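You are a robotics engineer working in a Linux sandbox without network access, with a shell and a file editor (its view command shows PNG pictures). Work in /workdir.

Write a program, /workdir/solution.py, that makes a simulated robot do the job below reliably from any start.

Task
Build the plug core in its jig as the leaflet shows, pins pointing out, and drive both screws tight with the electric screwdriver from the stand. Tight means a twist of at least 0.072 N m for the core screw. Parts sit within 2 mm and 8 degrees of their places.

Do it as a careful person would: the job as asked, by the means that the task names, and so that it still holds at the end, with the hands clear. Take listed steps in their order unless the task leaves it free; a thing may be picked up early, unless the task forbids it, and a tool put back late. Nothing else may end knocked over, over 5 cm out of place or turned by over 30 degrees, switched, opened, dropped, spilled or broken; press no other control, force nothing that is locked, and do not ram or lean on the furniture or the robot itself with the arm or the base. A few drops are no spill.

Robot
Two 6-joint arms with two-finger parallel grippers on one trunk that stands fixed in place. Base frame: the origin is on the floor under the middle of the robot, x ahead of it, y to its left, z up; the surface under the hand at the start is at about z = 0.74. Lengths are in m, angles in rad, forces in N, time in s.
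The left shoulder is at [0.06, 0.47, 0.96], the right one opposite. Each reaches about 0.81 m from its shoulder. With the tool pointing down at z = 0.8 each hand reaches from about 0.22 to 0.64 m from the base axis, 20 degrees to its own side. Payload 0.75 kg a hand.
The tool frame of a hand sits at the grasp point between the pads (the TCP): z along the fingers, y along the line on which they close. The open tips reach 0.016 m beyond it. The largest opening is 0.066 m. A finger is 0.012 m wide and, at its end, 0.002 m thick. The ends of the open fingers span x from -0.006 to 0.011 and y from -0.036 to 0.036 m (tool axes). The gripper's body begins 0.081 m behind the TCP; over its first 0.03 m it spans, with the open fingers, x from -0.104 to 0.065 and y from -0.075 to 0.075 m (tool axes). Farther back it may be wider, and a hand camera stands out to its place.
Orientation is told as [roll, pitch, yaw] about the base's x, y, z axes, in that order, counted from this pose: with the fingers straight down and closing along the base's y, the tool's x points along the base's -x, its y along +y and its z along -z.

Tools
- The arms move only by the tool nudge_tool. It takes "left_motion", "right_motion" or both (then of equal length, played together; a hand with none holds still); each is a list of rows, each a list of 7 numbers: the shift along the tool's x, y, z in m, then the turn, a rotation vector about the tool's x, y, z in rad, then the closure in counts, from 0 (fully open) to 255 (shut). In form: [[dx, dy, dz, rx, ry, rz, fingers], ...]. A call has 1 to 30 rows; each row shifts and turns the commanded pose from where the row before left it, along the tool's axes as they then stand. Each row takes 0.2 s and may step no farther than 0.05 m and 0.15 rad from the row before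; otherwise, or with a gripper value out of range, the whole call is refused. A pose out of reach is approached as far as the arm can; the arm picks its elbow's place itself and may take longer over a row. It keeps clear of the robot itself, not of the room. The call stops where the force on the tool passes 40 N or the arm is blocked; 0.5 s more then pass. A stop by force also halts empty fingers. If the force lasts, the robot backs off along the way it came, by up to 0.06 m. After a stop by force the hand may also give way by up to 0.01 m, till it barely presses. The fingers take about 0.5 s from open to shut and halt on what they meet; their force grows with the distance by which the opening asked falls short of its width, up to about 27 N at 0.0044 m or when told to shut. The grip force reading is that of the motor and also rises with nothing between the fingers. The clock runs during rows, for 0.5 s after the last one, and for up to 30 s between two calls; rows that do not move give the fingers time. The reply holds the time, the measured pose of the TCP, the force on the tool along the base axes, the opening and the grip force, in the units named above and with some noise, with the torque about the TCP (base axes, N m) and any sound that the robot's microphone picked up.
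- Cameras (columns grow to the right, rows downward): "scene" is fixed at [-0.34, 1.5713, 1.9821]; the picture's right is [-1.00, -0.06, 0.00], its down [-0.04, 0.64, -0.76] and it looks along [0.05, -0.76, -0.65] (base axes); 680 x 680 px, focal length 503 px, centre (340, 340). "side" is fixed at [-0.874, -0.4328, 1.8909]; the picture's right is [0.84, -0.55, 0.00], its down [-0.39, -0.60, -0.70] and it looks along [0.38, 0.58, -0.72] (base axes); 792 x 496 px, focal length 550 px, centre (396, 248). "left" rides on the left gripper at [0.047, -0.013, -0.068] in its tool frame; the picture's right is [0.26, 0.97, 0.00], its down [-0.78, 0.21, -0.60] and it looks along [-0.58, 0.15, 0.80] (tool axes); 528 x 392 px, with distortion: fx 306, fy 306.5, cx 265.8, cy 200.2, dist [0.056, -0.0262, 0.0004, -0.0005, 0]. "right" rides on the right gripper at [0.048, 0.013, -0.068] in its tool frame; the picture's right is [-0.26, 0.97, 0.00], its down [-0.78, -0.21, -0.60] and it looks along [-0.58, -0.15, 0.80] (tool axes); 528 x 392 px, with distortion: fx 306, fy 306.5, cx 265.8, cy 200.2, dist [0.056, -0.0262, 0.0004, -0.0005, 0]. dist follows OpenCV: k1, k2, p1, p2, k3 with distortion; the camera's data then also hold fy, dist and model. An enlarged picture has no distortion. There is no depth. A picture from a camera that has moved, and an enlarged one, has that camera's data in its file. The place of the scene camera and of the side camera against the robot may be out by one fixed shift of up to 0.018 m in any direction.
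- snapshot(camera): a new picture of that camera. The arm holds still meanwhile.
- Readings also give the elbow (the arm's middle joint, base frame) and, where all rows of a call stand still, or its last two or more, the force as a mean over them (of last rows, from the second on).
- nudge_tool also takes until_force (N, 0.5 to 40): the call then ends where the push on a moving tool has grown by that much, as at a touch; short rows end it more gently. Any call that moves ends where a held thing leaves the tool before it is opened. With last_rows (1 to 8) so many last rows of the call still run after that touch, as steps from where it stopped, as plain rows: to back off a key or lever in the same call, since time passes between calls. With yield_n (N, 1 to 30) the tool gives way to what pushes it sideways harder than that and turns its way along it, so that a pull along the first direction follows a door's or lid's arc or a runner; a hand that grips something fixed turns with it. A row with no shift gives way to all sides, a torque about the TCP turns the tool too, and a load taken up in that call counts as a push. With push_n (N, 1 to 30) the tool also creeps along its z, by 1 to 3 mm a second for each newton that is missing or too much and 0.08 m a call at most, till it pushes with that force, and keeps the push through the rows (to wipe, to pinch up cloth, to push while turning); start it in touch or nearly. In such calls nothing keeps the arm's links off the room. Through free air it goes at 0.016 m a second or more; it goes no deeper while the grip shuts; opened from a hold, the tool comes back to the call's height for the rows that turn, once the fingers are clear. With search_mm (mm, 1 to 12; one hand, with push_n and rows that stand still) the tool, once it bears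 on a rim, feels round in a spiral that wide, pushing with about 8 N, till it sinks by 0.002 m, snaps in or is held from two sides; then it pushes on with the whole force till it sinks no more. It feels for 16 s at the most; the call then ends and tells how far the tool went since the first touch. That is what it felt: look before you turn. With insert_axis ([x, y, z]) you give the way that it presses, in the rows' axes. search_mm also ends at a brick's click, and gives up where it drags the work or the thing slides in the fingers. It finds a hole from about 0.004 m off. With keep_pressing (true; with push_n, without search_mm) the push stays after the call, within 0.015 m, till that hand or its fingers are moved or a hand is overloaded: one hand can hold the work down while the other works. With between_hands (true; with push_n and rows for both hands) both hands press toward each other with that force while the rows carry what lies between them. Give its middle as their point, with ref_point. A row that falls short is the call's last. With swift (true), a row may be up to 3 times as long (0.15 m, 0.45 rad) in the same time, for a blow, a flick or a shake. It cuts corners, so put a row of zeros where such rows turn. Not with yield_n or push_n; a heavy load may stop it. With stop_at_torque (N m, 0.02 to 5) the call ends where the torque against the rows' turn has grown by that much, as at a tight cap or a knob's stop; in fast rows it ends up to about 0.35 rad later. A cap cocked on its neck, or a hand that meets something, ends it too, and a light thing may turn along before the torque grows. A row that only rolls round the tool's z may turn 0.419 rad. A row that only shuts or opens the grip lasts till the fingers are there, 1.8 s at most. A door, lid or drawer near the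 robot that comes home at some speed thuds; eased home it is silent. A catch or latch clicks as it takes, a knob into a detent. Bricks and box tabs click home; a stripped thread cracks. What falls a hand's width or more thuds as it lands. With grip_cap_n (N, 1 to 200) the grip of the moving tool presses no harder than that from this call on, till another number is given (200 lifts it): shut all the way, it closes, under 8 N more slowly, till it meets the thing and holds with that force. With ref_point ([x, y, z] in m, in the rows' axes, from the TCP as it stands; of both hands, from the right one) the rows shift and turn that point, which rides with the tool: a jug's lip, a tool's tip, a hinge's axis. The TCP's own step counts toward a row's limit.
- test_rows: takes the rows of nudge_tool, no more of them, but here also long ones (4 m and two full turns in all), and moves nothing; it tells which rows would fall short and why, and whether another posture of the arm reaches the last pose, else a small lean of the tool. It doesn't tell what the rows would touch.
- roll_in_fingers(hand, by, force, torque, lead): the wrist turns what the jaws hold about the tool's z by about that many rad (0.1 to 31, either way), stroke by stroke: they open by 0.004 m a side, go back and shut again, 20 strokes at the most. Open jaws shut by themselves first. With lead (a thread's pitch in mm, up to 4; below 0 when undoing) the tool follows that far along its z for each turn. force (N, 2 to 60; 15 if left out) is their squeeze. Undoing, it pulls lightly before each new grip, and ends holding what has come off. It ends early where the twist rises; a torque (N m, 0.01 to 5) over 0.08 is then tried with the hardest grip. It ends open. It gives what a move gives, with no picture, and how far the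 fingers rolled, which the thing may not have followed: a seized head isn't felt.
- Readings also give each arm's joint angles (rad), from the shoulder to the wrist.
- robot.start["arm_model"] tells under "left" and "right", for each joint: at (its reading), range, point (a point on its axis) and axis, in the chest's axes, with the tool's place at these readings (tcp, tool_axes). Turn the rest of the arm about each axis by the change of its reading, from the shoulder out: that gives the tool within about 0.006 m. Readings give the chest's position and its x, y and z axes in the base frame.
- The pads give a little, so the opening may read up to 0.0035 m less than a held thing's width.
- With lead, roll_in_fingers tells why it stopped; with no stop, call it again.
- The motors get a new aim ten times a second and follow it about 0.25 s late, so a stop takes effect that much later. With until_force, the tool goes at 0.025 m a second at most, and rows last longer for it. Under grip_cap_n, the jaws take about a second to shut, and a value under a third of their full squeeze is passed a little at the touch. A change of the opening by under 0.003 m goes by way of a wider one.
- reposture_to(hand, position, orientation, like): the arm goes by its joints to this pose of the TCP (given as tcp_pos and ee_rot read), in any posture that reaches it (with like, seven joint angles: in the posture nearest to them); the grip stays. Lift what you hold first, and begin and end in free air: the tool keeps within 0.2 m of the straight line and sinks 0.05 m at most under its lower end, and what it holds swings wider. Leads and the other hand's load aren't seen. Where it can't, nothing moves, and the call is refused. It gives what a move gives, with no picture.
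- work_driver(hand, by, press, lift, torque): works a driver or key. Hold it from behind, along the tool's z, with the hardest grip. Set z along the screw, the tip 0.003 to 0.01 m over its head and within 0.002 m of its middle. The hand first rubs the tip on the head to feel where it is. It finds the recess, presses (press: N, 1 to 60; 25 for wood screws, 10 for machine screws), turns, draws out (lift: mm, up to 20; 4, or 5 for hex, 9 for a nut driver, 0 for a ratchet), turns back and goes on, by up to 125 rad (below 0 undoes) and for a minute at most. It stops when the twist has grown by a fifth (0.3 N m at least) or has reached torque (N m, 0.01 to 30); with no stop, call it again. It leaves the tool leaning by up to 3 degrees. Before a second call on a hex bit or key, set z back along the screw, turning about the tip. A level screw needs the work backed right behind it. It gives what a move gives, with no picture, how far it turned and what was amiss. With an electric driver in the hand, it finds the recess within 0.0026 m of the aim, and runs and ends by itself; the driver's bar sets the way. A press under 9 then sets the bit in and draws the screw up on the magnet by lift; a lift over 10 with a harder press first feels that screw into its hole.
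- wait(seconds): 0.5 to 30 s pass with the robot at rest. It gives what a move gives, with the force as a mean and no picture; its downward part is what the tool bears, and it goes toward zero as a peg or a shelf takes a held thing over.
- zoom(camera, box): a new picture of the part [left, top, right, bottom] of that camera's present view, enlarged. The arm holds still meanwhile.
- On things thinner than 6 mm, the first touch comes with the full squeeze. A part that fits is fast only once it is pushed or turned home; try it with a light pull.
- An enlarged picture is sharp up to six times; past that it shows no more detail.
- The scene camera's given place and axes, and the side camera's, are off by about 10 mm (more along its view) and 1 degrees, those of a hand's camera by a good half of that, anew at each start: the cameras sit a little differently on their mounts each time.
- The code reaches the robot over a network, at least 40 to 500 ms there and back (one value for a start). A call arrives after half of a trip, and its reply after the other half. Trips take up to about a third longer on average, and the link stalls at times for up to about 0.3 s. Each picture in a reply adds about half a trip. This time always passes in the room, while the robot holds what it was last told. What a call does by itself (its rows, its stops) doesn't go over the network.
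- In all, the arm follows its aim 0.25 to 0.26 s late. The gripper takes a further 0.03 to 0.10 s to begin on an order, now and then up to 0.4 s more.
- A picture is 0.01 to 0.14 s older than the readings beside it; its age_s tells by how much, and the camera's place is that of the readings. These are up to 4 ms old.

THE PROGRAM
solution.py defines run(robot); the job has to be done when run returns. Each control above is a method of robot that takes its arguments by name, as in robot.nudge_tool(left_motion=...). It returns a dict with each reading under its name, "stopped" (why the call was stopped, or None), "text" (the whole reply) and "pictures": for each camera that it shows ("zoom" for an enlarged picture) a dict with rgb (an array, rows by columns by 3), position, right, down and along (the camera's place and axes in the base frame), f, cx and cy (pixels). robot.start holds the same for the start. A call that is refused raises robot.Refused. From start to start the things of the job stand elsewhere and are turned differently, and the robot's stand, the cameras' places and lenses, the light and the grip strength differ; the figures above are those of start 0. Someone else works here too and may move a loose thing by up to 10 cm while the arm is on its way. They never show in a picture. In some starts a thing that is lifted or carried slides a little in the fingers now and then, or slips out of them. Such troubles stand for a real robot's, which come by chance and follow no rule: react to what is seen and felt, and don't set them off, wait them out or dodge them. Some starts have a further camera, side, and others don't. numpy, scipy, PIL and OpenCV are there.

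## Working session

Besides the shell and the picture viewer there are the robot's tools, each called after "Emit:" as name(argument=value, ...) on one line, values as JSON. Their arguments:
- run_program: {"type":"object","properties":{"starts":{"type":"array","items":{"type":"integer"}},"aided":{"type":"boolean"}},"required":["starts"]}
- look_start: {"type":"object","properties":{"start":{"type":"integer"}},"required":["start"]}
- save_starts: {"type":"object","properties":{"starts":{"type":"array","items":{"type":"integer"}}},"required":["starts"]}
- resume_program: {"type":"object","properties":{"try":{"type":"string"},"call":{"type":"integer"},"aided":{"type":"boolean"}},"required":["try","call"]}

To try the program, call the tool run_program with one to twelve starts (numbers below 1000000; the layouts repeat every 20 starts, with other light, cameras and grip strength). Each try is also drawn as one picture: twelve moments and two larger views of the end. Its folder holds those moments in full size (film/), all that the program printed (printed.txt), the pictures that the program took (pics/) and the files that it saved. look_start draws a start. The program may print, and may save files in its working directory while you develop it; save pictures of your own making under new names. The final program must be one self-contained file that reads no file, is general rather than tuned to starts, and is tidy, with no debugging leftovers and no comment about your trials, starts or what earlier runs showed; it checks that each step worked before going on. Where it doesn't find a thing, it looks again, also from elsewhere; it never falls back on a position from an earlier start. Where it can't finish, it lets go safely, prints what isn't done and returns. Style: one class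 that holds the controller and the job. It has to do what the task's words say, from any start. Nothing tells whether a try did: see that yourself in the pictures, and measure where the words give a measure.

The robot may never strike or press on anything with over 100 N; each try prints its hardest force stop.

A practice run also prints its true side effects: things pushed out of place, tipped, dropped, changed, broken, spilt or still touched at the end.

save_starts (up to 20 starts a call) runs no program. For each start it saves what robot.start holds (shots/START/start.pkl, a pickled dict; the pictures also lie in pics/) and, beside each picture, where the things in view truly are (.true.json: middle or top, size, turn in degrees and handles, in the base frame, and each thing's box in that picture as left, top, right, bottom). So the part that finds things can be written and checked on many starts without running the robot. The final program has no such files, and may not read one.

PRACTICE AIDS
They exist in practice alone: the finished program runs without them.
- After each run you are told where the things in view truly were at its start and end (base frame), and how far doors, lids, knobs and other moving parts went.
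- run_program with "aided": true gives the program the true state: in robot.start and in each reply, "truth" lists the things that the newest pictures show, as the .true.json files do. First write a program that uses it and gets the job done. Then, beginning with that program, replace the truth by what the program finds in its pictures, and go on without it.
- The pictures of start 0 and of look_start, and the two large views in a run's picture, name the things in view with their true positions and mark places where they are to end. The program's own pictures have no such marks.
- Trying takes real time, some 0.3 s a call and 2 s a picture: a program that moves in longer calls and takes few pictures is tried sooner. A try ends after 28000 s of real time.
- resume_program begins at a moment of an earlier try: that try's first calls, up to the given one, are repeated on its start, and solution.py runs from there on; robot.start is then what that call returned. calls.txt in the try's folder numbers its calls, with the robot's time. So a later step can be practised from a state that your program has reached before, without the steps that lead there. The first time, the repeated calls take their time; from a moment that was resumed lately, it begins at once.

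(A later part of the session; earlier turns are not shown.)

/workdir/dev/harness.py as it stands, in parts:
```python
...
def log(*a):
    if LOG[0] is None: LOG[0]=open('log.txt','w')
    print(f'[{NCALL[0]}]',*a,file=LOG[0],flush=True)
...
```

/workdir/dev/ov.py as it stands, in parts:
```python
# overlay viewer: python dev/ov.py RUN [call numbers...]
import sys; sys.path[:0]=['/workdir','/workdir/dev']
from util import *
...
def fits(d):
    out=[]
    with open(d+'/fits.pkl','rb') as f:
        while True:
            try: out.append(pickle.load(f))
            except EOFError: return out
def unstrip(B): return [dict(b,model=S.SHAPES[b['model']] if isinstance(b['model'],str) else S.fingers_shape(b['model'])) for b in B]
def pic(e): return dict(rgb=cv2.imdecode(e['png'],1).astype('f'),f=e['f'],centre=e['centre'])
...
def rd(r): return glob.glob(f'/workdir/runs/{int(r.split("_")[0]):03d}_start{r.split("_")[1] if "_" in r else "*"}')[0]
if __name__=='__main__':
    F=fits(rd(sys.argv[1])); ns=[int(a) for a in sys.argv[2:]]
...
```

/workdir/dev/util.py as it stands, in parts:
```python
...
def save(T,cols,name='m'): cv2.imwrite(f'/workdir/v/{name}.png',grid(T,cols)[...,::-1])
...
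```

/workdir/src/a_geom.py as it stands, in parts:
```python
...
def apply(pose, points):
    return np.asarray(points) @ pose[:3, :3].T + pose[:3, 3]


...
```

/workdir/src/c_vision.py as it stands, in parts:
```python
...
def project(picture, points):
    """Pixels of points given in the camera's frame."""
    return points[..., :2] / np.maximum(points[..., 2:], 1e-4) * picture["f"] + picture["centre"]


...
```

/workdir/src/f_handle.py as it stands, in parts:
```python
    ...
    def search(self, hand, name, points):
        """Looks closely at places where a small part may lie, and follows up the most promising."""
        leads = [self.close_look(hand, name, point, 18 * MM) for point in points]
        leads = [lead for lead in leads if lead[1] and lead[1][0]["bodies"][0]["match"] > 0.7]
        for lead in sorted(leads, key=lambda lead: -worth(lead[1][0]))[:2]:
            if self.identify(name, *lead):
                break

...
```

View /workdir/v/m.png

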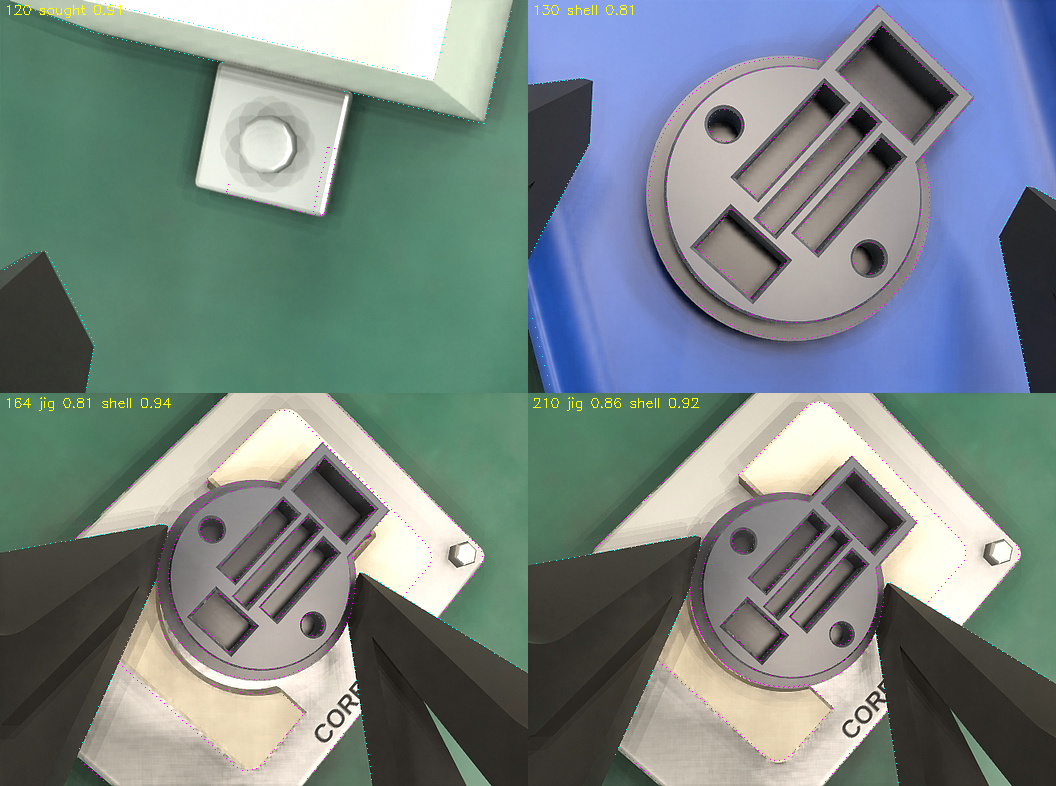

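```bash
cd /workdir && ./lg 32_27 255 345 230 | sed -E 's/study (.).*(divider [0-9.]+\/[0-9]+ \([^)]*\)).*/study \1 \2/' | cut -c1-150
```

```text
[256]approach 2 (0.7 0.8 0.4|0.3 0.0 -0.0)
[257]study r divider 0.92/403 (0.0 -0.4 -0.0|-5.6 -0.1 -0.1)
[261]approach 4 (-0.3 -0.4 -1.3|-0.2 0.2 0.1)
[269]lower 7 (0.7 0.6|0.1) [-1.1 -0.1  0.8] 
[271]pinch divider 26 24.7
[274]approach 3 (-0.3 -0.2 0.1|-0.2 -0.3 0.1)
[275]approach 1 (-2.9 -1.7 -0.9|-0.7 0.7 -0.2)
[277]travel r [ 1.07  1.12  0.72 -0.24  1.23 -1.91] (-1.6 -1.6 -6.0|-0.6 0.4 0.1)
[278]study r divider 0.61/358 (-2.3 -0.6 0.0|-0.0 2.3 -0.2)
[278]study r divider 0.84/328 (-0.0 -0.5 -0.1|-0.0 -12.3 1.2)
[278]held True (-1.6 -0.6 41.5|-12.2 0.3 0.2)
[281]approach 3 (-0.1 0.7 -0.6|-0.1 0.1 -0.2)
[282]study r divider 0.96/400 (0.3 0.0 0.1|-0.0 -1.4 0.3)
[282]held True (3.4 0.6 18.6|8.6 2.8 -0.6)
[282]FEEL divider [ 1. -1.]
[286]approach 4 (0.5 1.4 1.5|0.2 0.1 0.3)
[287]lower 1 (0.5 0.4 0.3|0.2 0.1 -0.1) [-1.6 -1.2  1.9] (-0.2 0.0 9.4|10.1 2.8 0.1)
[288]lower 1 (0.8 0.5 -1.6|0.1 0.1 -0.1) [-1.3 -2.1  3.5] (-0.4 0.1 9.4|10.0 2.9 0.2)
[288]lower 0 (1.2 0.8 -3.6|0.1 0.1 -0.1) [-1.3 -2.1  3.5] (-0.4 0.1 9.4|10.0 2.9 0.2)
[288]lower 0 (0.0 0.0 -6.4|0.1 0.1 -0.1) [-1.3 -2.1  3.5] (-0.4 0.1 9.4|10.0 2.9 0.2)
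[289]stir (-0.5 0.5 9.3|10.5 2.9 0.2) [-1.8 -0.1  4.4] 0.0
[290]stir (0.3 -0.1 9.2|10.3 3.4 0.1) [0.7 2.7 0.9] 0.0
[291]stir (1.6 -2.3 9.5|10.2 3.1 -0.1) [0.8 2.  0.1] -0.8
[292]stir (3.5 -2.4 9.5|10.3 3.0 -0.0) [-0.1  0.2 -0.1] -2.0
[293]stir (2.5 -1.4 9.5|10.2 3.2 0.0) [-0.8 -2.7  6.5] -3.0
[294]stir (2.4 -1.3 9.4|0.3 0.1 0.2) [-1.3 -2.8  2.6] 0.0
[295]lower 1 (-0.9 -1.6 -8.5|-0.4 0.4 -0.0) [-1.   0.2  3.9] (0.9 -0.4 9.5|0.4 0.4 0.0)
[296]study r divider 0.93/367 (-0.2 -0.0 0.1|0.0 -3.6 0.2)
[296]held True (1.2 -0.7 9.4|-3.3 0.6 -0.6)
[300]approach 3 (0.9 0.5 0.0|0.2 -0.1 0.1)
[301]study r divider 0.86/410 (-1.0 0.0 0.0|-0.1 -0.9 0.1)
[301]held True (1.3 -1.9 18.0|-11.2 2.9 -1.6)
[301]FEEL divider [1. 1.]
[305]approach 4 (-0.1 -1.3 -0.9|-0.4 0.2 -0.3)
[309]lower 4 (0.2 -0.5 -0.7|-0.5 -0.1 -0.2) [-0.4 -0.9  1.8] (-1.1 -0.9 10.4|-10.1 3.4 0.2)
[310]lower 1 (0.0 -0.8 -2.6|-0.6 0.0 -0.2) [-0.2 -0.2  3.2] (-1.7 -0.9 10.4|-10.0 3.6 0.3)
[310]lower 0 (-0.1 -0.5 -4.6|-0.6 0.0 -0.2) [-0.2 -0.2  3.2] (-1.7 -0.9 10.4|-10.0 3.6 0.3)
[310]lower 0 (-0.0 0.0 -7.4|-0.6 0.0 -0.2) [-0.2 -0.2  3.2] (-1.7 -0.9 10.4|-10.0 3.6 0.3)
[311]stir (-0.3 -0.8 10.4|-10.0 3.0 -0.1) [-2.6 -3.   1.3] 0.0
[312]stir (-0.5 -0.6 10.4|-9.9 2.9 0.2) [-2.  -1.8  4.8] -0.7
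[313]stir (-0.4 -1.0 10.4|-10.1 3.4 0.4) [-0.9  2.3  0.9] 0.0
[314]stir (-0.2 -0.6 10.4|-9.9 3.3 0.6) [-2.7  1.8  7.3] -0.8
[315]stir (-0.2 -0.6 10.5|-9.9 3.3 0.7) [-1.1  0.9  5.4] 0.0
[316]stir (-0.5 -0.8 10.9|0.0 0.1 -0.2) [-0.1  1.4  0.9] 0.0
[320]lower 4 (0.1 -0.9 -7.9|-0.5 0.2 -0.1) [-0.3  0.1  5.4] (-1.4 -0.9 8.9|0.3 0.5 0.1)
[321]study r divider 0.93/377 (0.7 0.0 0.0|0.0 -4.4 0.7)
[321]held True (-0.7 -0.7 9.2|-4.4 0.5 2.3)
[324]approach 2 (-0.1 0.2 0.1|-0.3 -0.2 0.3)
[325]study r divider 0.90/434 (-0.1 0.0 0.1|-0.1 -2.6 0.2)
[325]held True (0.6 -0.2 18.2|-13.0 -2.6 -0.4)
[325]FEEL divider [-1.  1.]
[329]approach 4 (-1.7 -2.9 -4.0|-0.4 0.6 -0.2)
[329]lower 0 (-1.7 -2.9 -7.0|-0.4 0.6 -0.2) [-0.3 -0.7  6.9] (-1.9 0.8 16.8|-9.4 -2.6 0.2)
[329]lower 0 (-1.7 -2.8 -9.0|-0.4 0.6 -0.2) [-0.3 -0.7  6.9] (-1.9 0.8 16.8|-9.4 -2.6 0.2)
[329]lower 0 (-1.7 -2.7 -11.0|-0.4 0.6 -0.2) [-0.3 -0.7  6.9] (-1.9 0.8 16.8|-9.4 -2.6 0.2)
[329]lower 0 (-0.0 0.0 -13.8|-0.4 0.6 -0.2) [-0.3 -0.7  6.9] (-1.9 0.8 16.8|-9.4 -2.6 0.2)
[330]stir (-1.4 -0.0 16.8|-9.7 -2.5 0.1) [0.6 2.  2.6] 0.0
[331]stir (-1.8 0.3 16.7|-10.0 -2.7 0.1) [-0.5 -0.9  3.2] -0.2
[332]stir (-2.3 2.3 17.1|-9.8 -2.8 0.2) [-1.2 -1.2  2.3] -0.1
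[333]stir (-1.8 2.1 17.0|-9.9 -2.7 -0.0) [-0.9 -1.9  3.1] -0.4
[334]stir (-1.6 1.7 17.2|-10.0 -2.9 0.1) [-1.  -0.1  4.6] -0.3
[335]stir (-2.2 1.5 16.3|-0.0 -0.1 0.3) [ 1.3  3.1 -0.9] 0.0
[336]lower 1 (-0.2 -0.8 -15.0|-0.4 0.1 -0.4) [-0.5 -0.2  3.1] (-3.0 1.7 16.0|0.1 0.4 0.4)
[337]study r divider 0.87/381 (-0.3 0.0 0.0|-0.0 -5.9 0.7)
[337]held True (-2.2 0.1 16.3|-6.1 0.4 0.2)
[341]approach 3 (0.2 0.4 -0.0|-0.1 -0.0 -0.1)
[342]study r divider 0.92/378 (-0.2 -0.2 0.0|0.2 -3.9 0.4)
[342]held True (0.9 -1.0 18.1|-7.0 3.3 -0.3)
[342]FEEL divider [1.  0.3]
```

```bash
cd /workdir && ./lg 32_41 390 492 330 | sed -E 's/study (.).*(carrier [0-9.]+\/[0-9]+ \([^)]*\)).*/study \1 \2/' | cut -c1-150
```

```text
[390]travel l [-0.95  0.9   1.19 -0.16  0.87 -2.48] (-1.7 1.5 -4.7|0.6 0.4 0.3)
[391]study l carrier 0.97/500 (0.7 0.2 -0.0|-0.1 -3.4 0.2)
[393]approach 2 (-0.6 0.2 -1.3|0.3 0.1 0.1)
[394]study l carrier 0.90/870 (1.5 0.0 -0.0|-0.5 -5.3 0.4)
[398]approach 4 (0.1 0.7 0.6|0.6 0.3 0.1)
[407]lower 8 (0.5 -0.5 0.6|0.3 0.7 -0.4) [-0.4  1.6  0.7] 
[409]pinch carrier 17 16.3
[412]approach 3 (0.9 -1.3 0.5|-0.3 -0.2 0.2)
[413]approach 1 (2.2 -1.9 1.5|-0.4 -0.3 -0.1)
[414]travel l [-0.58  1.06  0.85 -0.22  1.11 -2.04] (0.2 0.8 -3.4|0.1 0.4 -0.4)
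[415]study l carrier 0.84/559 (0.7 0.4 0.1|0.1 4.2 -0.2)
[415]held True (2.4 -1.0 38.0|0.9 -4.2 0.5)
[417]approach 2 (0.1 -0.4 0.4|-0.1 -0.3 0.0)
[418]study l carrier 0.84/690 (0.3 -0.7 0.0|0.0 6.2 1.0)
[418]held True (0.7 -1.2 17.2|3.9 -11.1 -0.4)
[418]FEEL carrier [-1. -1.]
[421]approach 3 (-0.5 0.2 -0.2|-0.0 0.3 -0.2)
[422]lower 1 (-0.5 -0.1 -0.6|0.2 0.1 -0.1) [-2.7  0.7  1. ] (1.2 1.5 10.4|4.2 -5.2 0.1)
[425]lower 3 (-0.2 0.5 -0.7|-0.1 0.2 0.1) [-0.6  0.2  3.5] (1.4 1.1 8.5|4.2 -4.9 -0.1)
[425]lower 0 (-0.3 0.9 -2.7|-0.1 0.2 0.1) [-0.6  0.2  3.5] (1.4 1.1 8.5|4.2 -4.9 -0.1)
[425]lower 0 (-0.0 0.0 -5.5|-0.1 0.2 0.1) [-0.6  0.2  3.5] (1.4 1.1 8.5|4.2 -4.9 -0.1)
[426]stir (1.7 1.6 8.6|4.4 -5.3 0.1) [ 2.7 -3.2  0.2] 0.0
[427]stir (1.1 0.3 9.2|4.3 -5.6 0.0) [ 2.4 -3.5 -0.2] -1.1
[428]stir (1.1 -0.5 9.0|4.5 -5.3 0.1) [ 2.2 -3.7  0.9] -2.4
[429]stir (0.9 -1.0 9.4|4.5 -5.4 0.0) [ 2.6 -3.9  0.8] -3.0
[430]stir (1.0 -0.8 9.2|4.6 -5.6 0.0) [ 2.  -3.   3.1] -3.0
[431]stir (1.0 -0.3 7.9|0.5 0.1 0.0) [-1.9  1.2  0.2] 0.0
[432]lower 1 (-1.8 1.9 -8.8|0.4 0.8 -0.1) [0.  0.2 3.6] (2.8 1.5 7.8|0.8 -0.4 0.1)
[433]study l carrier 0.87/674 (-0.0 -0.1 -0.0|0.2 1.2 0.1)
[433]held True (2.5 0.2 7.2|1.0 -1.6 0.0)
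[436]approach 2 (-1.0 0.8 0.4|0.1 0.4 -0.1)
[437]study l carrier 0.93/765 (0.0 0.0 -0.0|-0.3 -1.3 -0.5)
[437]held True (1.1 0.1 17.4|4.7 6.1 -1.6)
[437]FEEL carrier [ 1. -1.]
[441]approach 4 (1.4 0.3 -0.7|-0.2 -0.0 -0.1)
[444]lower 3 (-1.0 0.4 -3.1|0.2 0.4 0.1) [-0.6  0.4  3.5] (0.5 1.9 12.7|4.4 4.8 -0.0)
[444]lower 0 (-1.1 1.4 -4.9|0.2 0.4 0.1) [-0.6  0.4  3.5] (0.5 1.9 12.7|4.4 4.8 -0.0)
[444]lower 0 (-1.2 2.3 -6.6|0.2 0.4 0.1) [-0.6  0.4  3.5] (0.5 1.9 12.7|4.4 4.8 -0.0)
[444]lower 0 (0.0 -0.0 -9.7|0.2 0.4 0.1) [-0.6  0.4  3.5] (0.5 1.9 12.7|4.4 4.8 -0.0)
[445]stir (0.4 -0.8 13.2|4.3 4.9 -0.2) [ 0.6 -1.3  0.2] 0.0
[446]stir (1.5 0.1 12.7|4.3 4.8 0.2) [-0.8 -0.5  2. ] -1.1
[447]stir (2.3 -1.5 12.8|4.2 4.7 0.2) [ 2.8 -1.9  0.2] -1.5
[448]stir (2.7 -1.8 12.1|4.7 4.9 -0.2) [ 3.8 -4.1  4.5] -2.6
[449]stir (3.1 -0.8 10.0|4.3 4.6 0.1) [ 1.9 -3.1  6.3] -2.0
[450]stir (3.0 0.2 11.3|0.2 -0.0 0.1) [0.2 0.1 0.8] 0.0
[457]lower 7 (-0.8 -0.6 -7.5|0.2 0.2 -0.1) [ 0.7 -1.   9.3] (2.4 1.0 6.5|0.2 -0.2 0.1)
[458]study l carrier 0.87/654 (-0.1 0.3 -0.0|-0.0 0.8 0.2)
[458]held True (0.7 -0.4 6.4|0.4 -0.9 1.7)
[460]approach 1 (-0.1 -1.3 0.5|-0.3 0.2 -0.3)
[461]study l carrier 0.85/712 (0.1 -0.3 -0.0|-0.0 0.5 0.5)
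[461]held True (-1.6 -0.3 18.2|-3.9 -5.3 -0.5)
[461]FEEL carrier [-1.  1.]
[465]approach 4 (1.3 0.2 1.2|-0.3 -0.4 -0.0)
[467]lower 2 (-0.3 0.4 0.9|-0.0 -0.1 -0.3) [ 1.1 -2.6  0.1] (1.9 -0.3 8.8|-4.1 -5.0 0.3)
[470]lower 3 (-0.7 0.9 -0.6|-0.0 0.1 -0.1) [-0.2 -1.1  0.8] (1.8 -0.3 8.4|-3.9 -5.0 0.1)
[473]lower 3 (-1.4 1.8 -1.9|-0.0 0.1 -0.1) [ 1.3 -3.4  8.4] (2.1 0.1 7.9|-3.9 -5.0 0.1)
[473]lower 0 (-0.0 0.0 -4.9|-0.0 0.1 -0.1) [ 1.3 -3.4  8.4] (2.1 0.1 7.9|-3.9 -5.0 0.1)
[474]stir (2.3 0.2 8.2|-3.7 -5.3 0.1) [ 2.  -2.6 -1.5] 0.0
[475]stir (1.5 -0.5 8.5|-3.8 -5.4 -0.1) [ 2.1 -3.1  0. ] -1.8
[476]stir (1.6 0.2 8.2|-3.8 -5.4 -0.4) [ 1.5 -3.5  6. ] -3.0
[477]stir (1.4 -0.1 8.4|-4.0 -5.7 -0.5) [ 0.1 -4.3  2.4] -1.8
[478]stir (1.3 -0.2 8.4|-4.1 -5.6 -0.5) [-1.1 -4.1  4.2] -2.0
[479]stir (1.2 -0.1 7.3|-0.0 -0.4 -0.1) [ 2.  -3.3 -0.2] 0.0
[484]lower 5 (-0.8 0.5 -8.8|0.4 0.5 -0.1) [ 1.8 -1.1  9.3] (1.7 0.7 6.8|0.5 -0.4 0.1)
[485]study l carrier 0.89/637 (-0.0 0.1 -0.1|-0.0 0.4 0.1)
[485]held True (0.8 -0.0 6.6|0.6 -0.8 1.2)
[489]approach 3 (-1.4 0.2 -1.5|0.3 0.3 -0.1)
[490]study l carrier 0.82/725 (-0.0 -0.0 -0.0|-0.3 -0.3 0.2)
[490]held True (0.1 -0.1 19.4|4.0 -1.6 -0.7)
[490]FEEL carrier [-0.3 -1. ]
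```

```bash
cd /workdir && ./lg 32_27 240 257 100 | grep PLAN; python dev/ov.py 32_27 257 278 282 296 321 337
```

```text
[250]PLAN divider right lean 16 (np.int64(26), 0) at (311.8 -240.1 744.1|2.0 0.2 -96.4) holder 0.2s
```

View /workdir/v/m.png

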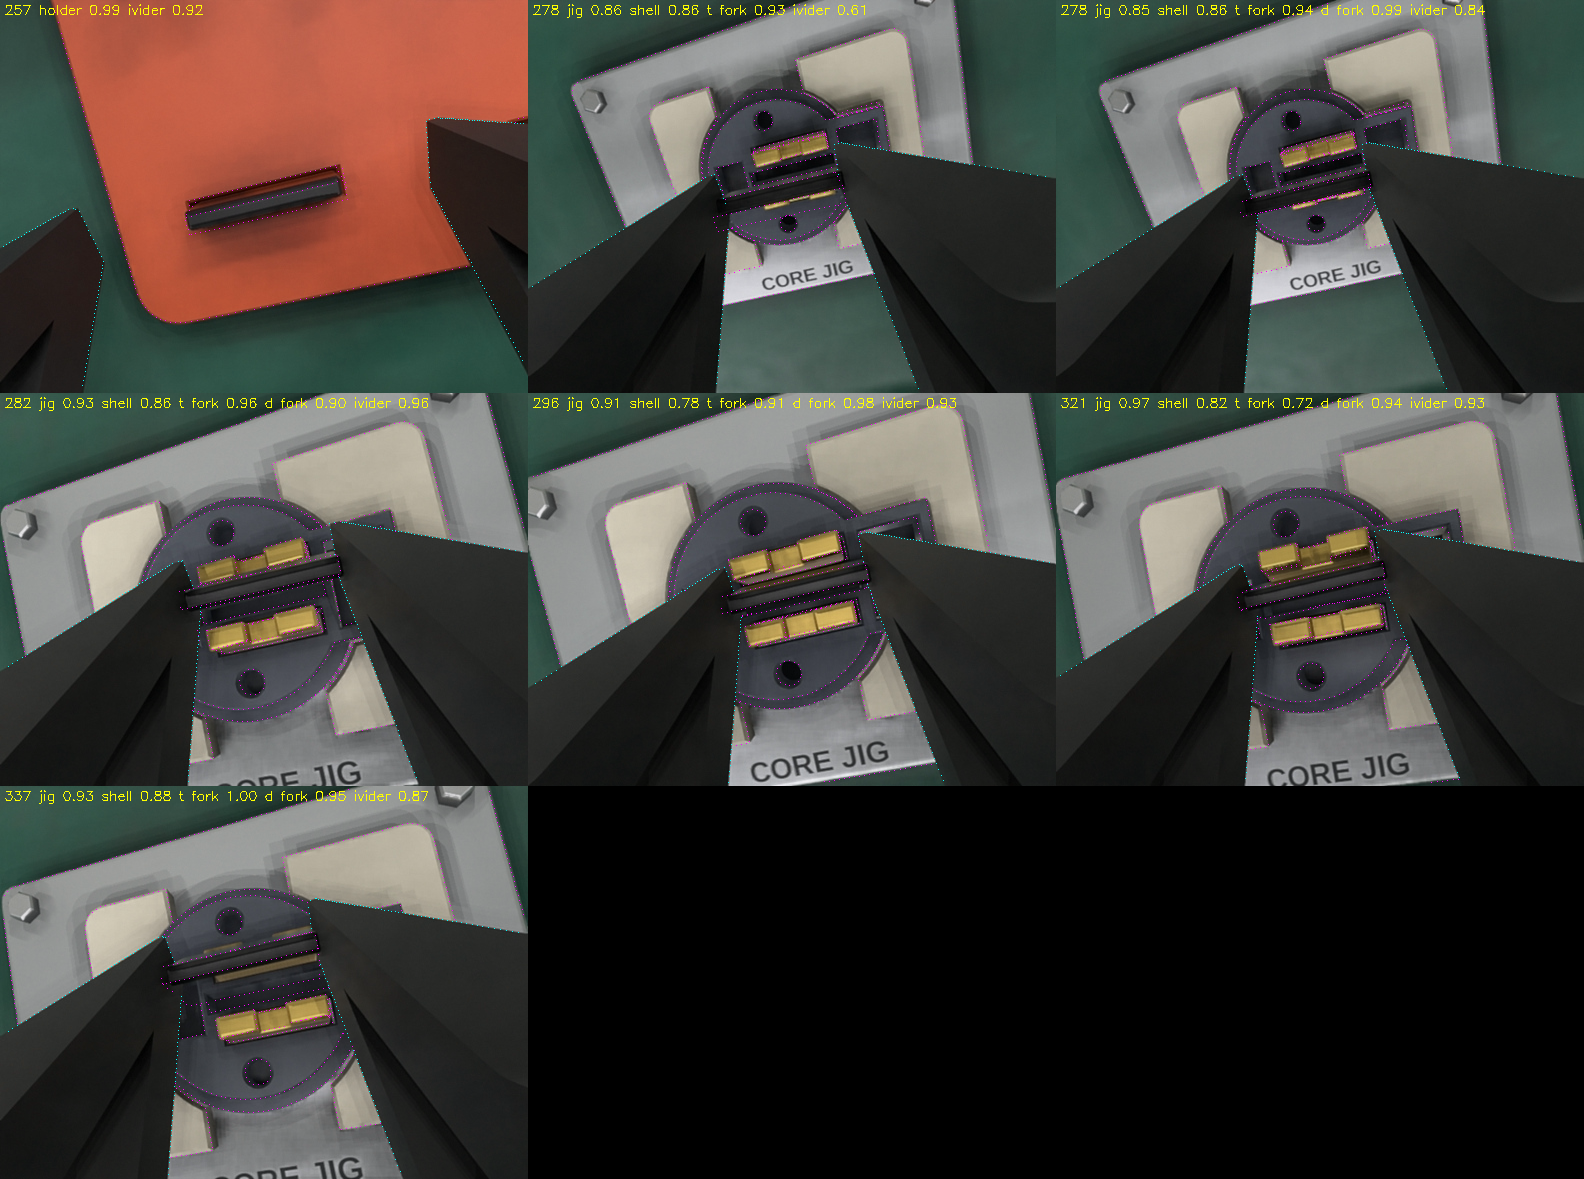

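```bash
cd /workdir && cat > dev/wire.py <<'EOF'
# python dev/wire.py RUN name calls... : crops with full wireframe of that body
import sys; sys.path[:0]=['/workdir','/workdir/dev']
from ov import *
F=fits(rd(sys.argv[1])); name=sys.argv[2].replace('_',' '); ns=[int(a) for a in sys.argv[3:]]; T=[]
for e in F:
    if e['n'] not in ns: continue
    b=[b for b in unstrip(e['out']) if b['name']==name]
    if not b: continue
    b=b[0]; p=pic(e); m=b['model']; A,B=(S.project(p,S.apply(b['pose'],m[k])) for k in('start','end'))
    c=(A.max(0)+A.min(0))/2; r=np.ptp(A,axis=0).max()*.75; z=200/r
    M=np.c_[np.eye(2)*z,200-c*z]; im=cv2.warpAffine((255*(p['rgb']/255)**.55).astype('u1'),M,(400,400),flags=cv2.INTER_CUBIC); w=im.copy()
    for a,bb in zip(A,B): cv2.line(w,tuple(((a-c)*z+200).astype(int).tolist()),tuple(((bb-c)*z+200).astype(int).tolist()),(255,0,255),1)
    cv2.putText(w,'%d %.2f'%(e['n'],b['match']),(4,14),0,.5,(255,255,0)); T+=[im,w]
save(T,4)
EOF
python dev/wire.py 32_27 divider 257 278 282 296 337
```

```text
(no output)
```

View /workdir/v/m.png

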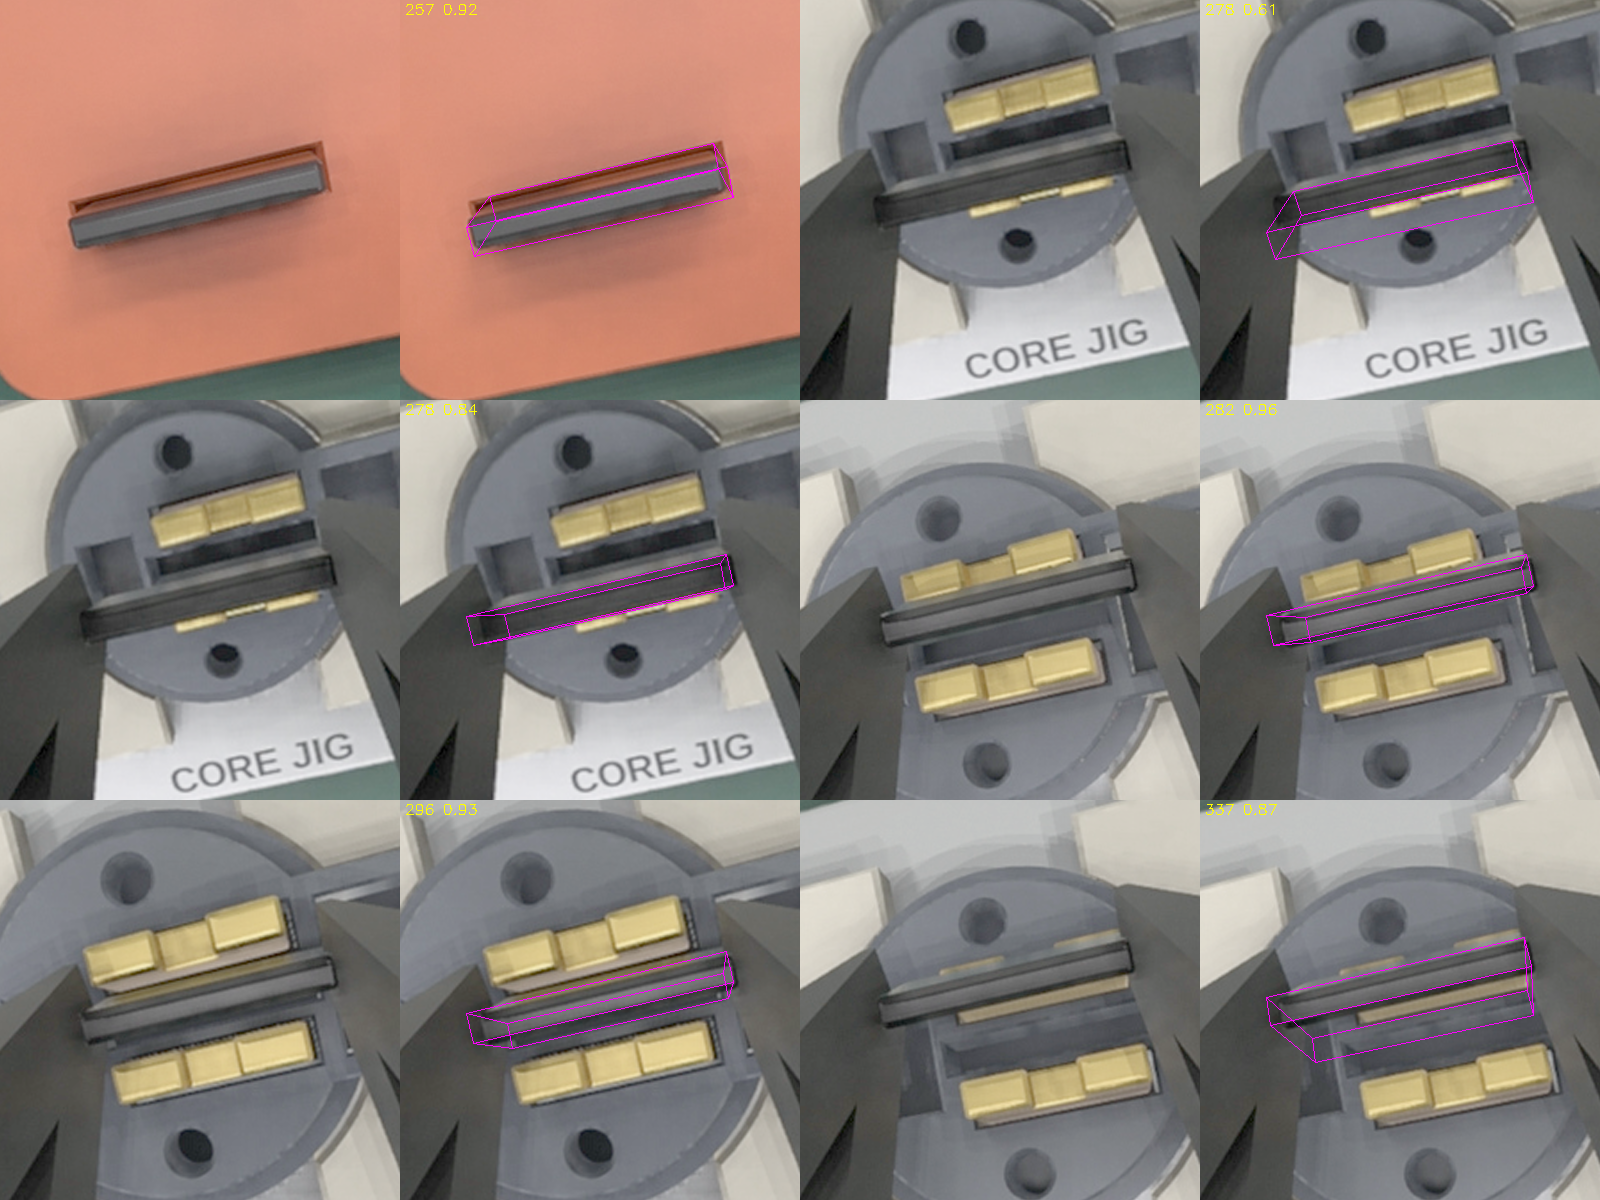

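```bash
cd /workdir && ./lg 32_41 380 391 100 | grep PLAN; python dev/wire.py 32_41 carrier 394 418 433 458 485 490
```

```text
[388]PLAN carrier left lean 11 (np.int64(17), 0) at (345.5 9.8 743.8|-0.1 0.8 -86.6) holder 0.1s
```

View /workdir/v/m.png

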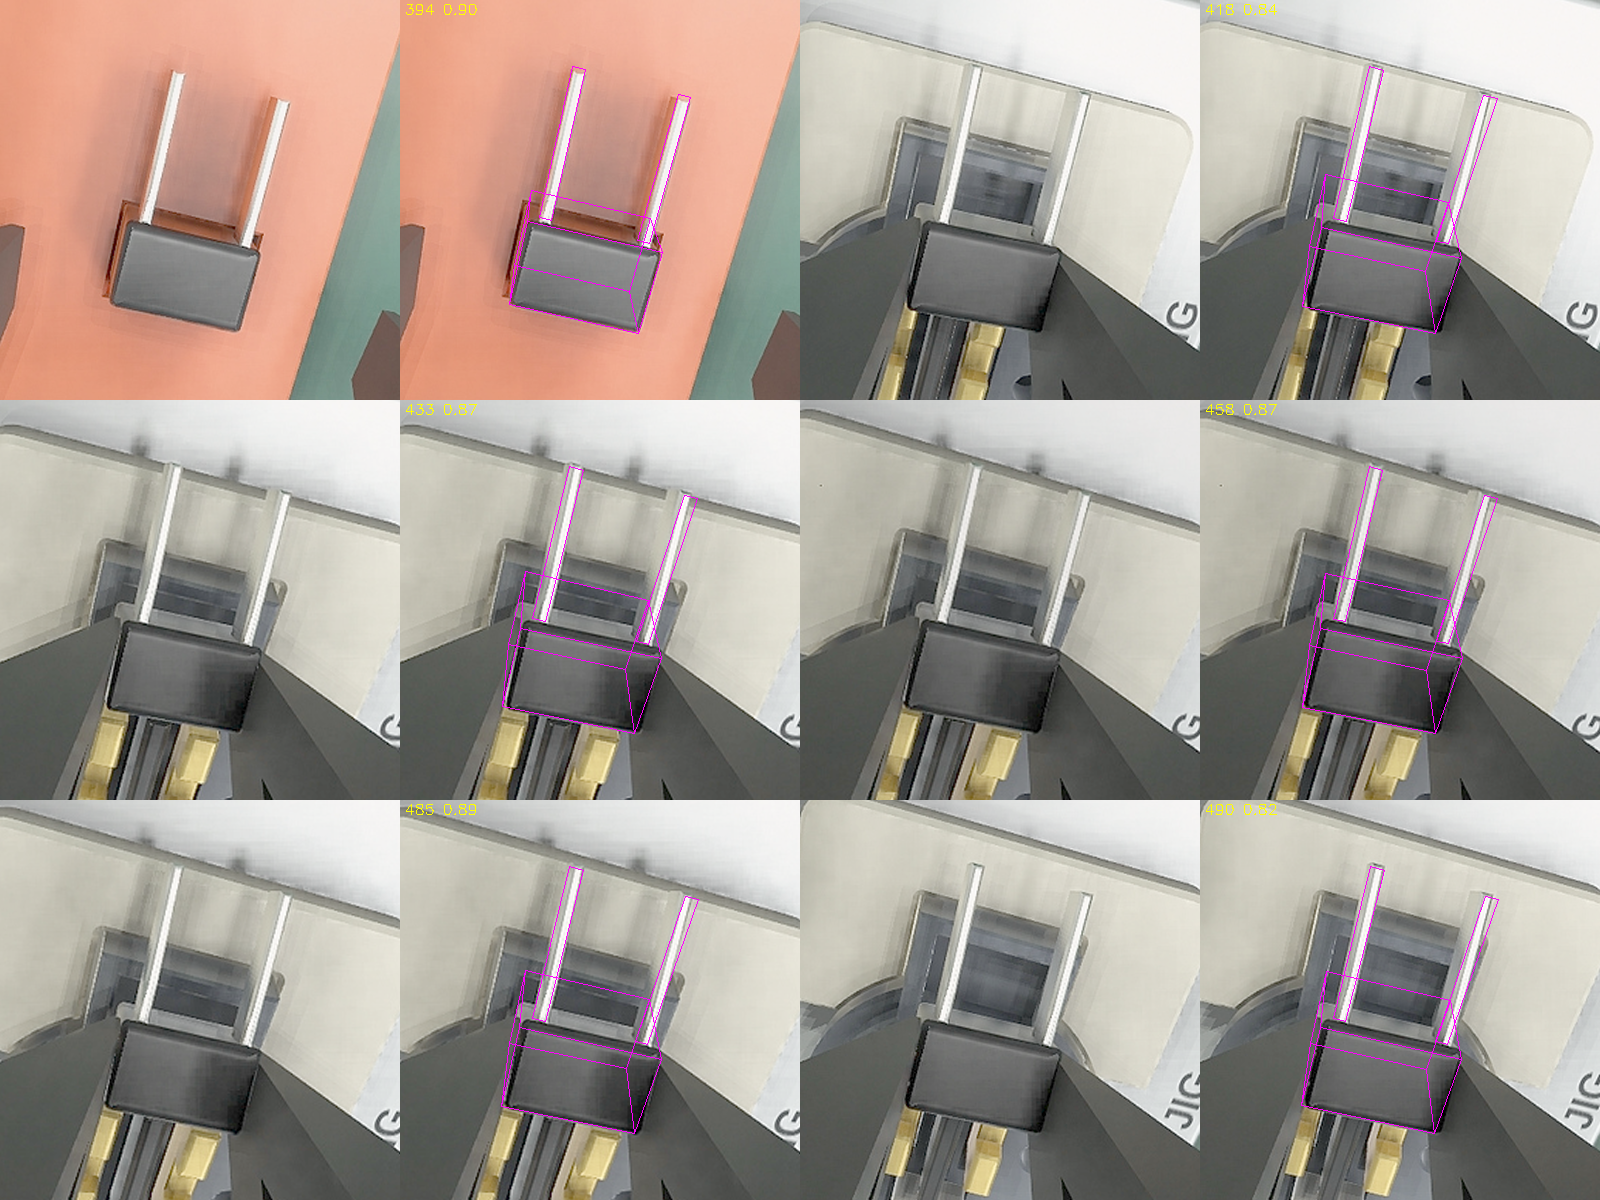

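```bash
cd /workdir && cat > dev/heldstat.py <<'EOF'
import sys; sys.path[:0]=['/workdir','/workdir/dev']
from ov import *
import re
for d in sorted(glob.glob('/workdir/runs/%s_start*'%sys.argv[1])):
    L=open(d+'/log.txt').read().split('\n'); out=[]; cur=None; last=None
    for l in L:
        m=re.match(r'\[(\d+)\]\s+pinch (.*) \S+ \S+$',l)
        if m: cur=m.group(2); out.append('\n   %s %s:'%(m.group(1),cur[-7:])); continue
        if 'study' in l and cur: last=re.search(re.escape(cur)+r' (\S+)/\d+ \(([^)]*)\)',l)
        if ' held ' in l and last and 'True' in l:
            v=[float(x) for x in last.group(2).replace('|','').split()]; out.append('%s %+.1f/%+.0f;'%(last.group(1)[1:],v[0],v[4]))
        if 'FEEL' in l: out.append('F')
        if 'STOPPED' in l: out.append('STOP')
    s=' '.join(out).split('\n'); print(d[-12:]); 
    for x in s:
        if re.search(r'/[+-]([3-9]|\d\d);|[+-][2-9]\.\d/|STOP',x) or x.count('F')>1: print(x[:200])
EOF
python dev/heldstat.py 032; python dev/heldstat.py 030
```

```text
/032_start27
   151 st fork: .76 -0.0/+4; .89 -0.2/-3; F .99 -0.1/-4; 
   218 nd fork: .94 -0.6/+0; .82 +0.2/+1; F .89 -0.3/-4; 
   271 divider: .84 -0.0/-12; .96 +0.3/-1; F .93 -0.2/-4; .86 -1.0/-1; F .93 +0.7/-4; .90 -0.1/-3; F .87 -0.3/-6; .92 -0.2/-4; F .90 -0.3/-6; .84 -0.2/-4; F .80 +0.1/+0;
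/032_start28
/032_start29
   198 st fork: .89 +1.7/+1; .91 -0.0/-0; F .97 +0.0/-2; .91 -0.2/+3; F .89 +0.2/-1; 
   337 divider: .85 +0.7/+3; .91 +0.0/+1; F .94 -0.0/+0; .82 +1.1/+8; F .97 -0.7/+3; 
   531 cutout: .77 +1.5/-10; .78 -3.0/-1;
/032_start30
   95 shell: .88 -2.0/-1; .84 +0.1/+1; F .83 -0.1/+2; 
   155 st fork: .95 -0.7/+0; .90 +0.1/+0; F .97 -0.0/-3; 
/032_start31
   267 divider: STOP 
   298 divider: STOP 
   358 divider: .98 -5.6/+0; .98 +0.6/+0; F .95 +0.0/-0; 
   423 cutout: .96 +1.6/+0; .80 +0.3/-1; F .00 -1.0/-3; 
   492 carrier: .81 -0.8/-2; .90 -0.3/+3; F .90 -0.9/-1; 
   615 t screw: .94 -1.5/-1; .00 -0.0/-1; F .95 -0.0/-1; .00 +0.0/-1; F .82 +0.0/-0; .95 -0.0/-0; F .00 +0.0/-0; 
   730 d screw: .00 -1.4/-2; .00 +0.1/+1; F .00 +0.4/-3; 
/032_start32
   211 nd fork: .93 -0.6/-3; .85 -0.1/+1; F .78 +0.4/+1; 
   264 divider: .95 -1.5/-5;
/032_start36
   147 st fork: .90 +0.6/+5; .93 +0.2/-3; F .95 -0.2/-4; 
   212 nd fork: .93 +1.1/+4; .89 -0.0/-0; F .84 -0.1/-3; 
   270 divider: .75 +1.3/-0; .76 -0.1/+3; F 
   331 cutout: .94 -0.8/-3;
/032_start41
   125 shell: .86 +0.2/-2; .88 +0.0/+0; F .91 +0.2/-7; 
   195 st fork: .96 +1.3/+4; .94 +0.1/-0; F .95 -0.1/-4; 
   246 nd fork: .89 +1.2/+2; .93 -0.0/+0; F .95 +0.3/+15; 
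   302 divider: .91 +2.2/+2; .85 +2.1/-8; F .87 -2.8/-2; 
   409 carrier: .84 +0.7/+4; .84 +0.3/+6; F .87 -0.0/+1; .93 +0.0/-1; F .87 -0.1/+1; .85 +0.1/+0; F .89 -0.0/+0; .82 -0.0/-0; F .88 -0.0/-0; .82 -0.0/-1; F .86 +0.1/+2; .82 -0.0/-1;
/032_start42
   219 nd fork: .87 +2.1/-3; .87 +0.0/-0; F .87 +0.0/+2; 
   287 divider: .86 +2.0/+7; .71 +0.2/-1; F .91 +0.1/+1; 
   349 cutout: .77 +1.4/+8; .85 -0.4/-9; F .86 +0.4/-15; 
   406 carrier: .70 +1.0/-2; .80 -0.1/-2; F .79 +0.6/-12; 
   576 d screw: .00 +1.6/-0; .00 +0.0/+0; F .97 +0.0/+0; .98 +0.0/+0; F .00 +0.4/-0; 
   647 driver: .72 -0.6/-5; .77 -0.4/+0; .74 +0.0/-0; .80 +0.1/-0; .83 -0.3/+0; .77 +0.3/-0; .78 +0.0/-0; .83 -0.0/+1; .84 -0.2/+0; .84 -0.2/+0; .80 +0.2/-0; .81 +0.0/+1; .83 -0.1/+0; .80 -0.1/+0; .77
/032_start44
   96 shell: STOP 
   187 st fork: .92 -0.3/+3; .95 +0.1/-0; F .97 -0.3/-4; 
   247 nd fork: .87 +1.4/+1; .89 -0.0/-4; F .97 -0.1/-2; 
   292 divider: .85 +0.7/+3; .76 +0.5/+6; F .86 +0.1/+1; 
   356 cutout: .89 +0.0/-3; .83 -0.7/+3; F .98 +0.1/+3; 
   413 carrier: .86 -0.9/+5; .85 +0.2/+1; F .90 -0.1/-1; 
   525 t screw: STOP 
   647 t screw: .92 -0.5/-0; .95 +0.0/-3; F .96 -0.0/+5; .96 +0.0/-2; F .00 -0.0/-1; 
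/032_start46
   135 st fork: .93 -1.0/+2; .94 +0.1/+1; F .96 -0.1/-4; 
   194 nd fork: .96 -0.4/+3; .86 +0.2/+0; F .92 -0.2/-2; 
   251 divider: .85 -0.6/-2; .84 +0.2/+4; F .88 +0.0/+1; 
   555 d screw: .00 +0.1/-2; .98 +0.1/+1; F .88 -0.2/-20; 
   602 driver: .96 -0.8/+0; .99 -0.2/+0; .99 +0.0/-0; .98 -0.4/-3; .00 -0.0/+0; .97 -0.0/-0; .97 -0.0/+0; .99 -0.0/-0; .97 -0.1/-2; .97 +0.0/-0; .99 -0.0/-0; .98 +0.0/-0;
/032_start59
   143 shell: .96 -0.1/+1; .93 -0.1/+0; F .94 -0.2/+2; .94 -0.1/+0; F .92 -0.1/+0; .92 -0.0/+0; F .92 +0.1/-0; .93 -0.1/+0; F .89 -0.1/+2; .91 -0.0/-0; F .85 -0.2/+2; .79 -0.0/-1;
/030_start20
   112 st fork: .86 +0.3/-4; .88 -0.4/-0; F .96 +0.9/-1; 
   271 cutout: .92 -0.6/-4; .95 +0.5/-0; F .97 +0.2/+1; 
   318 carrier: .84 +1.0/-5; .81 -0.2/+1; F .96 +0.2/+2; 
   427 t screw: .00 -0.4/-1; .99 -0.3/-0; F .94 +2.7/-11; 
   582 driver: .97 -1.5/+1; .98 -0.1/+0; .98 +0.0/+0; .99 +0.4/-0; .98 +0.0/-0; .98 +0.2/+0; .99 -0.4/+0; .99 +0.1/-0; .98 +1.1/-1; .98 -2.5/-1; .97 -2.2/-1; .97 +0.0/-0; .98 +0.0/-0; .98 +1.5/-0; .98
/030_start21
   109 shell: STOP 
   208 st fork: .87 -2.7/+2; .88 -0.9/+1; F .97 +0.1/+0; 
   265 nd fork: .85 -1.1/+1; .87 -3.4/+3; F .81 +1.5/-1; .88 +0.3/-3; F .93 +0.3/-2; 
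   332 divider: .88 -1.9/-1; .77 -4.5/-0; F .91 -0.2/-1; 
   461 divider: .86 -2.9/-1; .95 -0.0/-3; F .95 +0.0/-1; 
   599 cutout: .98 -2.1/+20; 
   639 cutout: .97 -2.0/-0; .95 -0.6/+0; F .89 -0.3/+0;
/030_start22
/030_start24
   102 st fork: .92 +1.2/+4; .86 -0.5/+1; F .95 +0.2/-4; 
   218 divider: .86 -0.7/-3; .85 -1.0/-6; F .91 +0.1/-4; 
   274 divider: .98 -0.9/+2; .96 -0.6/-0; F .87 +1.4/-14; 
   483 divider: .93 -0.6/-3; .92 +0.1/-1; F .87 -0.0/-2; .92 -0.1/+2; F .89 -0.2/-1;
/030_start25
   69 shell: .92 +0.1/-3; .92 -0.5/-1; F .95 -0.5/+11; .90 +0.2/+1; F .91 +0.1/-3; 
   150 st fork: .97 -2.0/-0; .92 -0.3/+1; F .94 +0.1/-2; 
   350 cutout: .96 -2.1/-5; 
   397 cutout: .89 +0.0/-13; 
   514 carrier: .88 -2.5/-3; .88 -1.1/-1; F .87 -0.7/-1; 
   1012 cover: .84 +0.0/+0; .88 +0.1/+0; F .86 -0.1/-0; F .78 -0.0/-0; 
   1204 d screw: .00 -2.1/-2; .91 -0.4/-0; F .88 +0.5/-0; 
   1254 driver: .00 -2.0/+1; .98 -0.2/+0; .99 +0.1/-0; .00 +0.3/-1; .99 +0.1/-0; .00 +0.1/-0; .99 -0.2/+0; .99 +0.1/-0; .98 -0.0/-1; .99 -0.0/-0; .99 +0.1/-0; .98 -0.1/+0; .98 -0.1/-1; .97 +0.6/-1; .9
/030_start26
   58 shell: .93 -1.1/-1; .91 +0.0/-0; F .88 +0.9/+10; .83 -0.1/+0; F .88 +0.6/+4; 
   131 st fork: .95 -1.0/+1; .89 -0.6/+1; F .96 -0.1/-3; 
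   181 nd fork: STOP 
   222 nd fork: .79 -0.1/-7; 
   266 nd fork: .94 +0.3/-1; .89 -0.9/+0; F .91 -0.7/+1; .97 -0.0/-0; F .93 +0.3/+0; .89 +0.1/-0; F .92 -0.0/-1; .93 +0.1/-1; F .90 +0.0/-3; .87 +0.1/-2; F .85 -0.4/+1; .84 +0.5/-1; 
   418 nd fork: .91 -0.4/+0; .89 -0.5/+0; F .93 -0.1/-3; 
   470 divider: .85 +0.7/-2; .85 +2.9/+6; F .88 -1.3/+63; .72 +0.8/+1; 
   539 divider: STOP 
   658 divider: .94 +5.4/-28; 
```

```bash
cd /workdir && cat > dev/wire.py <<'EOF'
# python dev/wire.py RUN:name:call,call ... : crops with full wireframe of that body
import sys; sys.path[:0]=['/workdir','/workdir/dev']
from ov import *
def wire(p,b,label,n=130,c=None):
    m=b['model']; A,B=(S.project(p,S.apply(b['pose'],m[k])) for k in('start','end'))
    c=(A.max(0)+A.min(0))/2; r=np.ptp(A,axis=0).max()*.8; z=n/r
    M=np.c_[np.eye(2)*z,n-c*z]; im=cv2.warpAffine((255*(p['rgb']/255)**.7).astype('u1'),M,(2*n,2*n),flags=cv2.INTER_CUBIC); w=im.copy()
    for a,bb in zip(A,B): cv2.line(w,tuple(((a-c)*z+n).astype(int).tolist()),tuple(((bb-c)*z+n).astype(int).tolist()),(255,0,255),1)
    cv2.putText(w,label,(4,14),0,.5,(0,255,0)); return [im,w]
if __name__=='__main__':
  T=[]
  for arg in sys.argv[1:]:
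    r,name,ns=arg.split(':'); F=fits(rd(r)); name=name.replace('_',' '); ns=[int(a) for a in ns.split(',')]
    for n in ns:
        e=[e for e in F if e['n']==n][-1]; b=[b for b in unstrip(e['out']) if b['name']==name]
        if b: T+=wire(pic(e),b[0],'%s %d %.2f'%(r,n,b[0]['match']))
  save(T,6)
EOF
for a in "31 358 385" "42 349 380" "29 520 541" "41 246 330"; do set -- $a; ./lg 32_$1 $2 $3 | grep -E "held|pinch|PLAN|FEEL" | tr '\n' ' '; echo; done
```

```text
[358]pinch divider 26 24.6 [365]held True (1.2 -5.0 32.4|-0.7 1.4 -2.4) [369]held True (-1.3 0.8 16.8|-10.7 4.2 -3.7) [369]FEEL divider [1. 1.] 
[349]pinch cutout 12 10.6 [356]held True (-4.7 -5.3 34.9|-0.6 7.6 -0.0) [361]held True (2.5 -1.3 17.4|5.1 -3.3 0.1) [361]FEEL cutout [ 1. -1.] 
[531]pinch cutout 12 10.6 [537]held True (-0.6 -1.0 39.0|-0.1 10.4 -0.5) [541]held False (0.6 -0.6 18.3|4.8 6.0 0.4) 
[246]pinch 2fork 22 21.4 [252]held True (1.4 1.9 35.6|2.5 -0.2 0.6) [255]held True (0.8 -0.7 18.1|9.6 -3.4 -1.1) [255]FEEL 2fork [-1. -1.] [275]held True (0.2 0.5 2.9|15.4 0.1 0.1) [285]PLAN divider left lean 38 (np.int64(26), 0) at (398.6 -63.6 743.8|1.6 0.1 -84.9) holder 0.2s [302]pinch divider 26 24.8 [308]held True (1.9 3.6 35.5|2.8 0.7 -0.1) [311]held True (-0.5 -1.4 17.8|-18.6 3.2 0.6) [311]FEEL divider [1. 1.] 
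```

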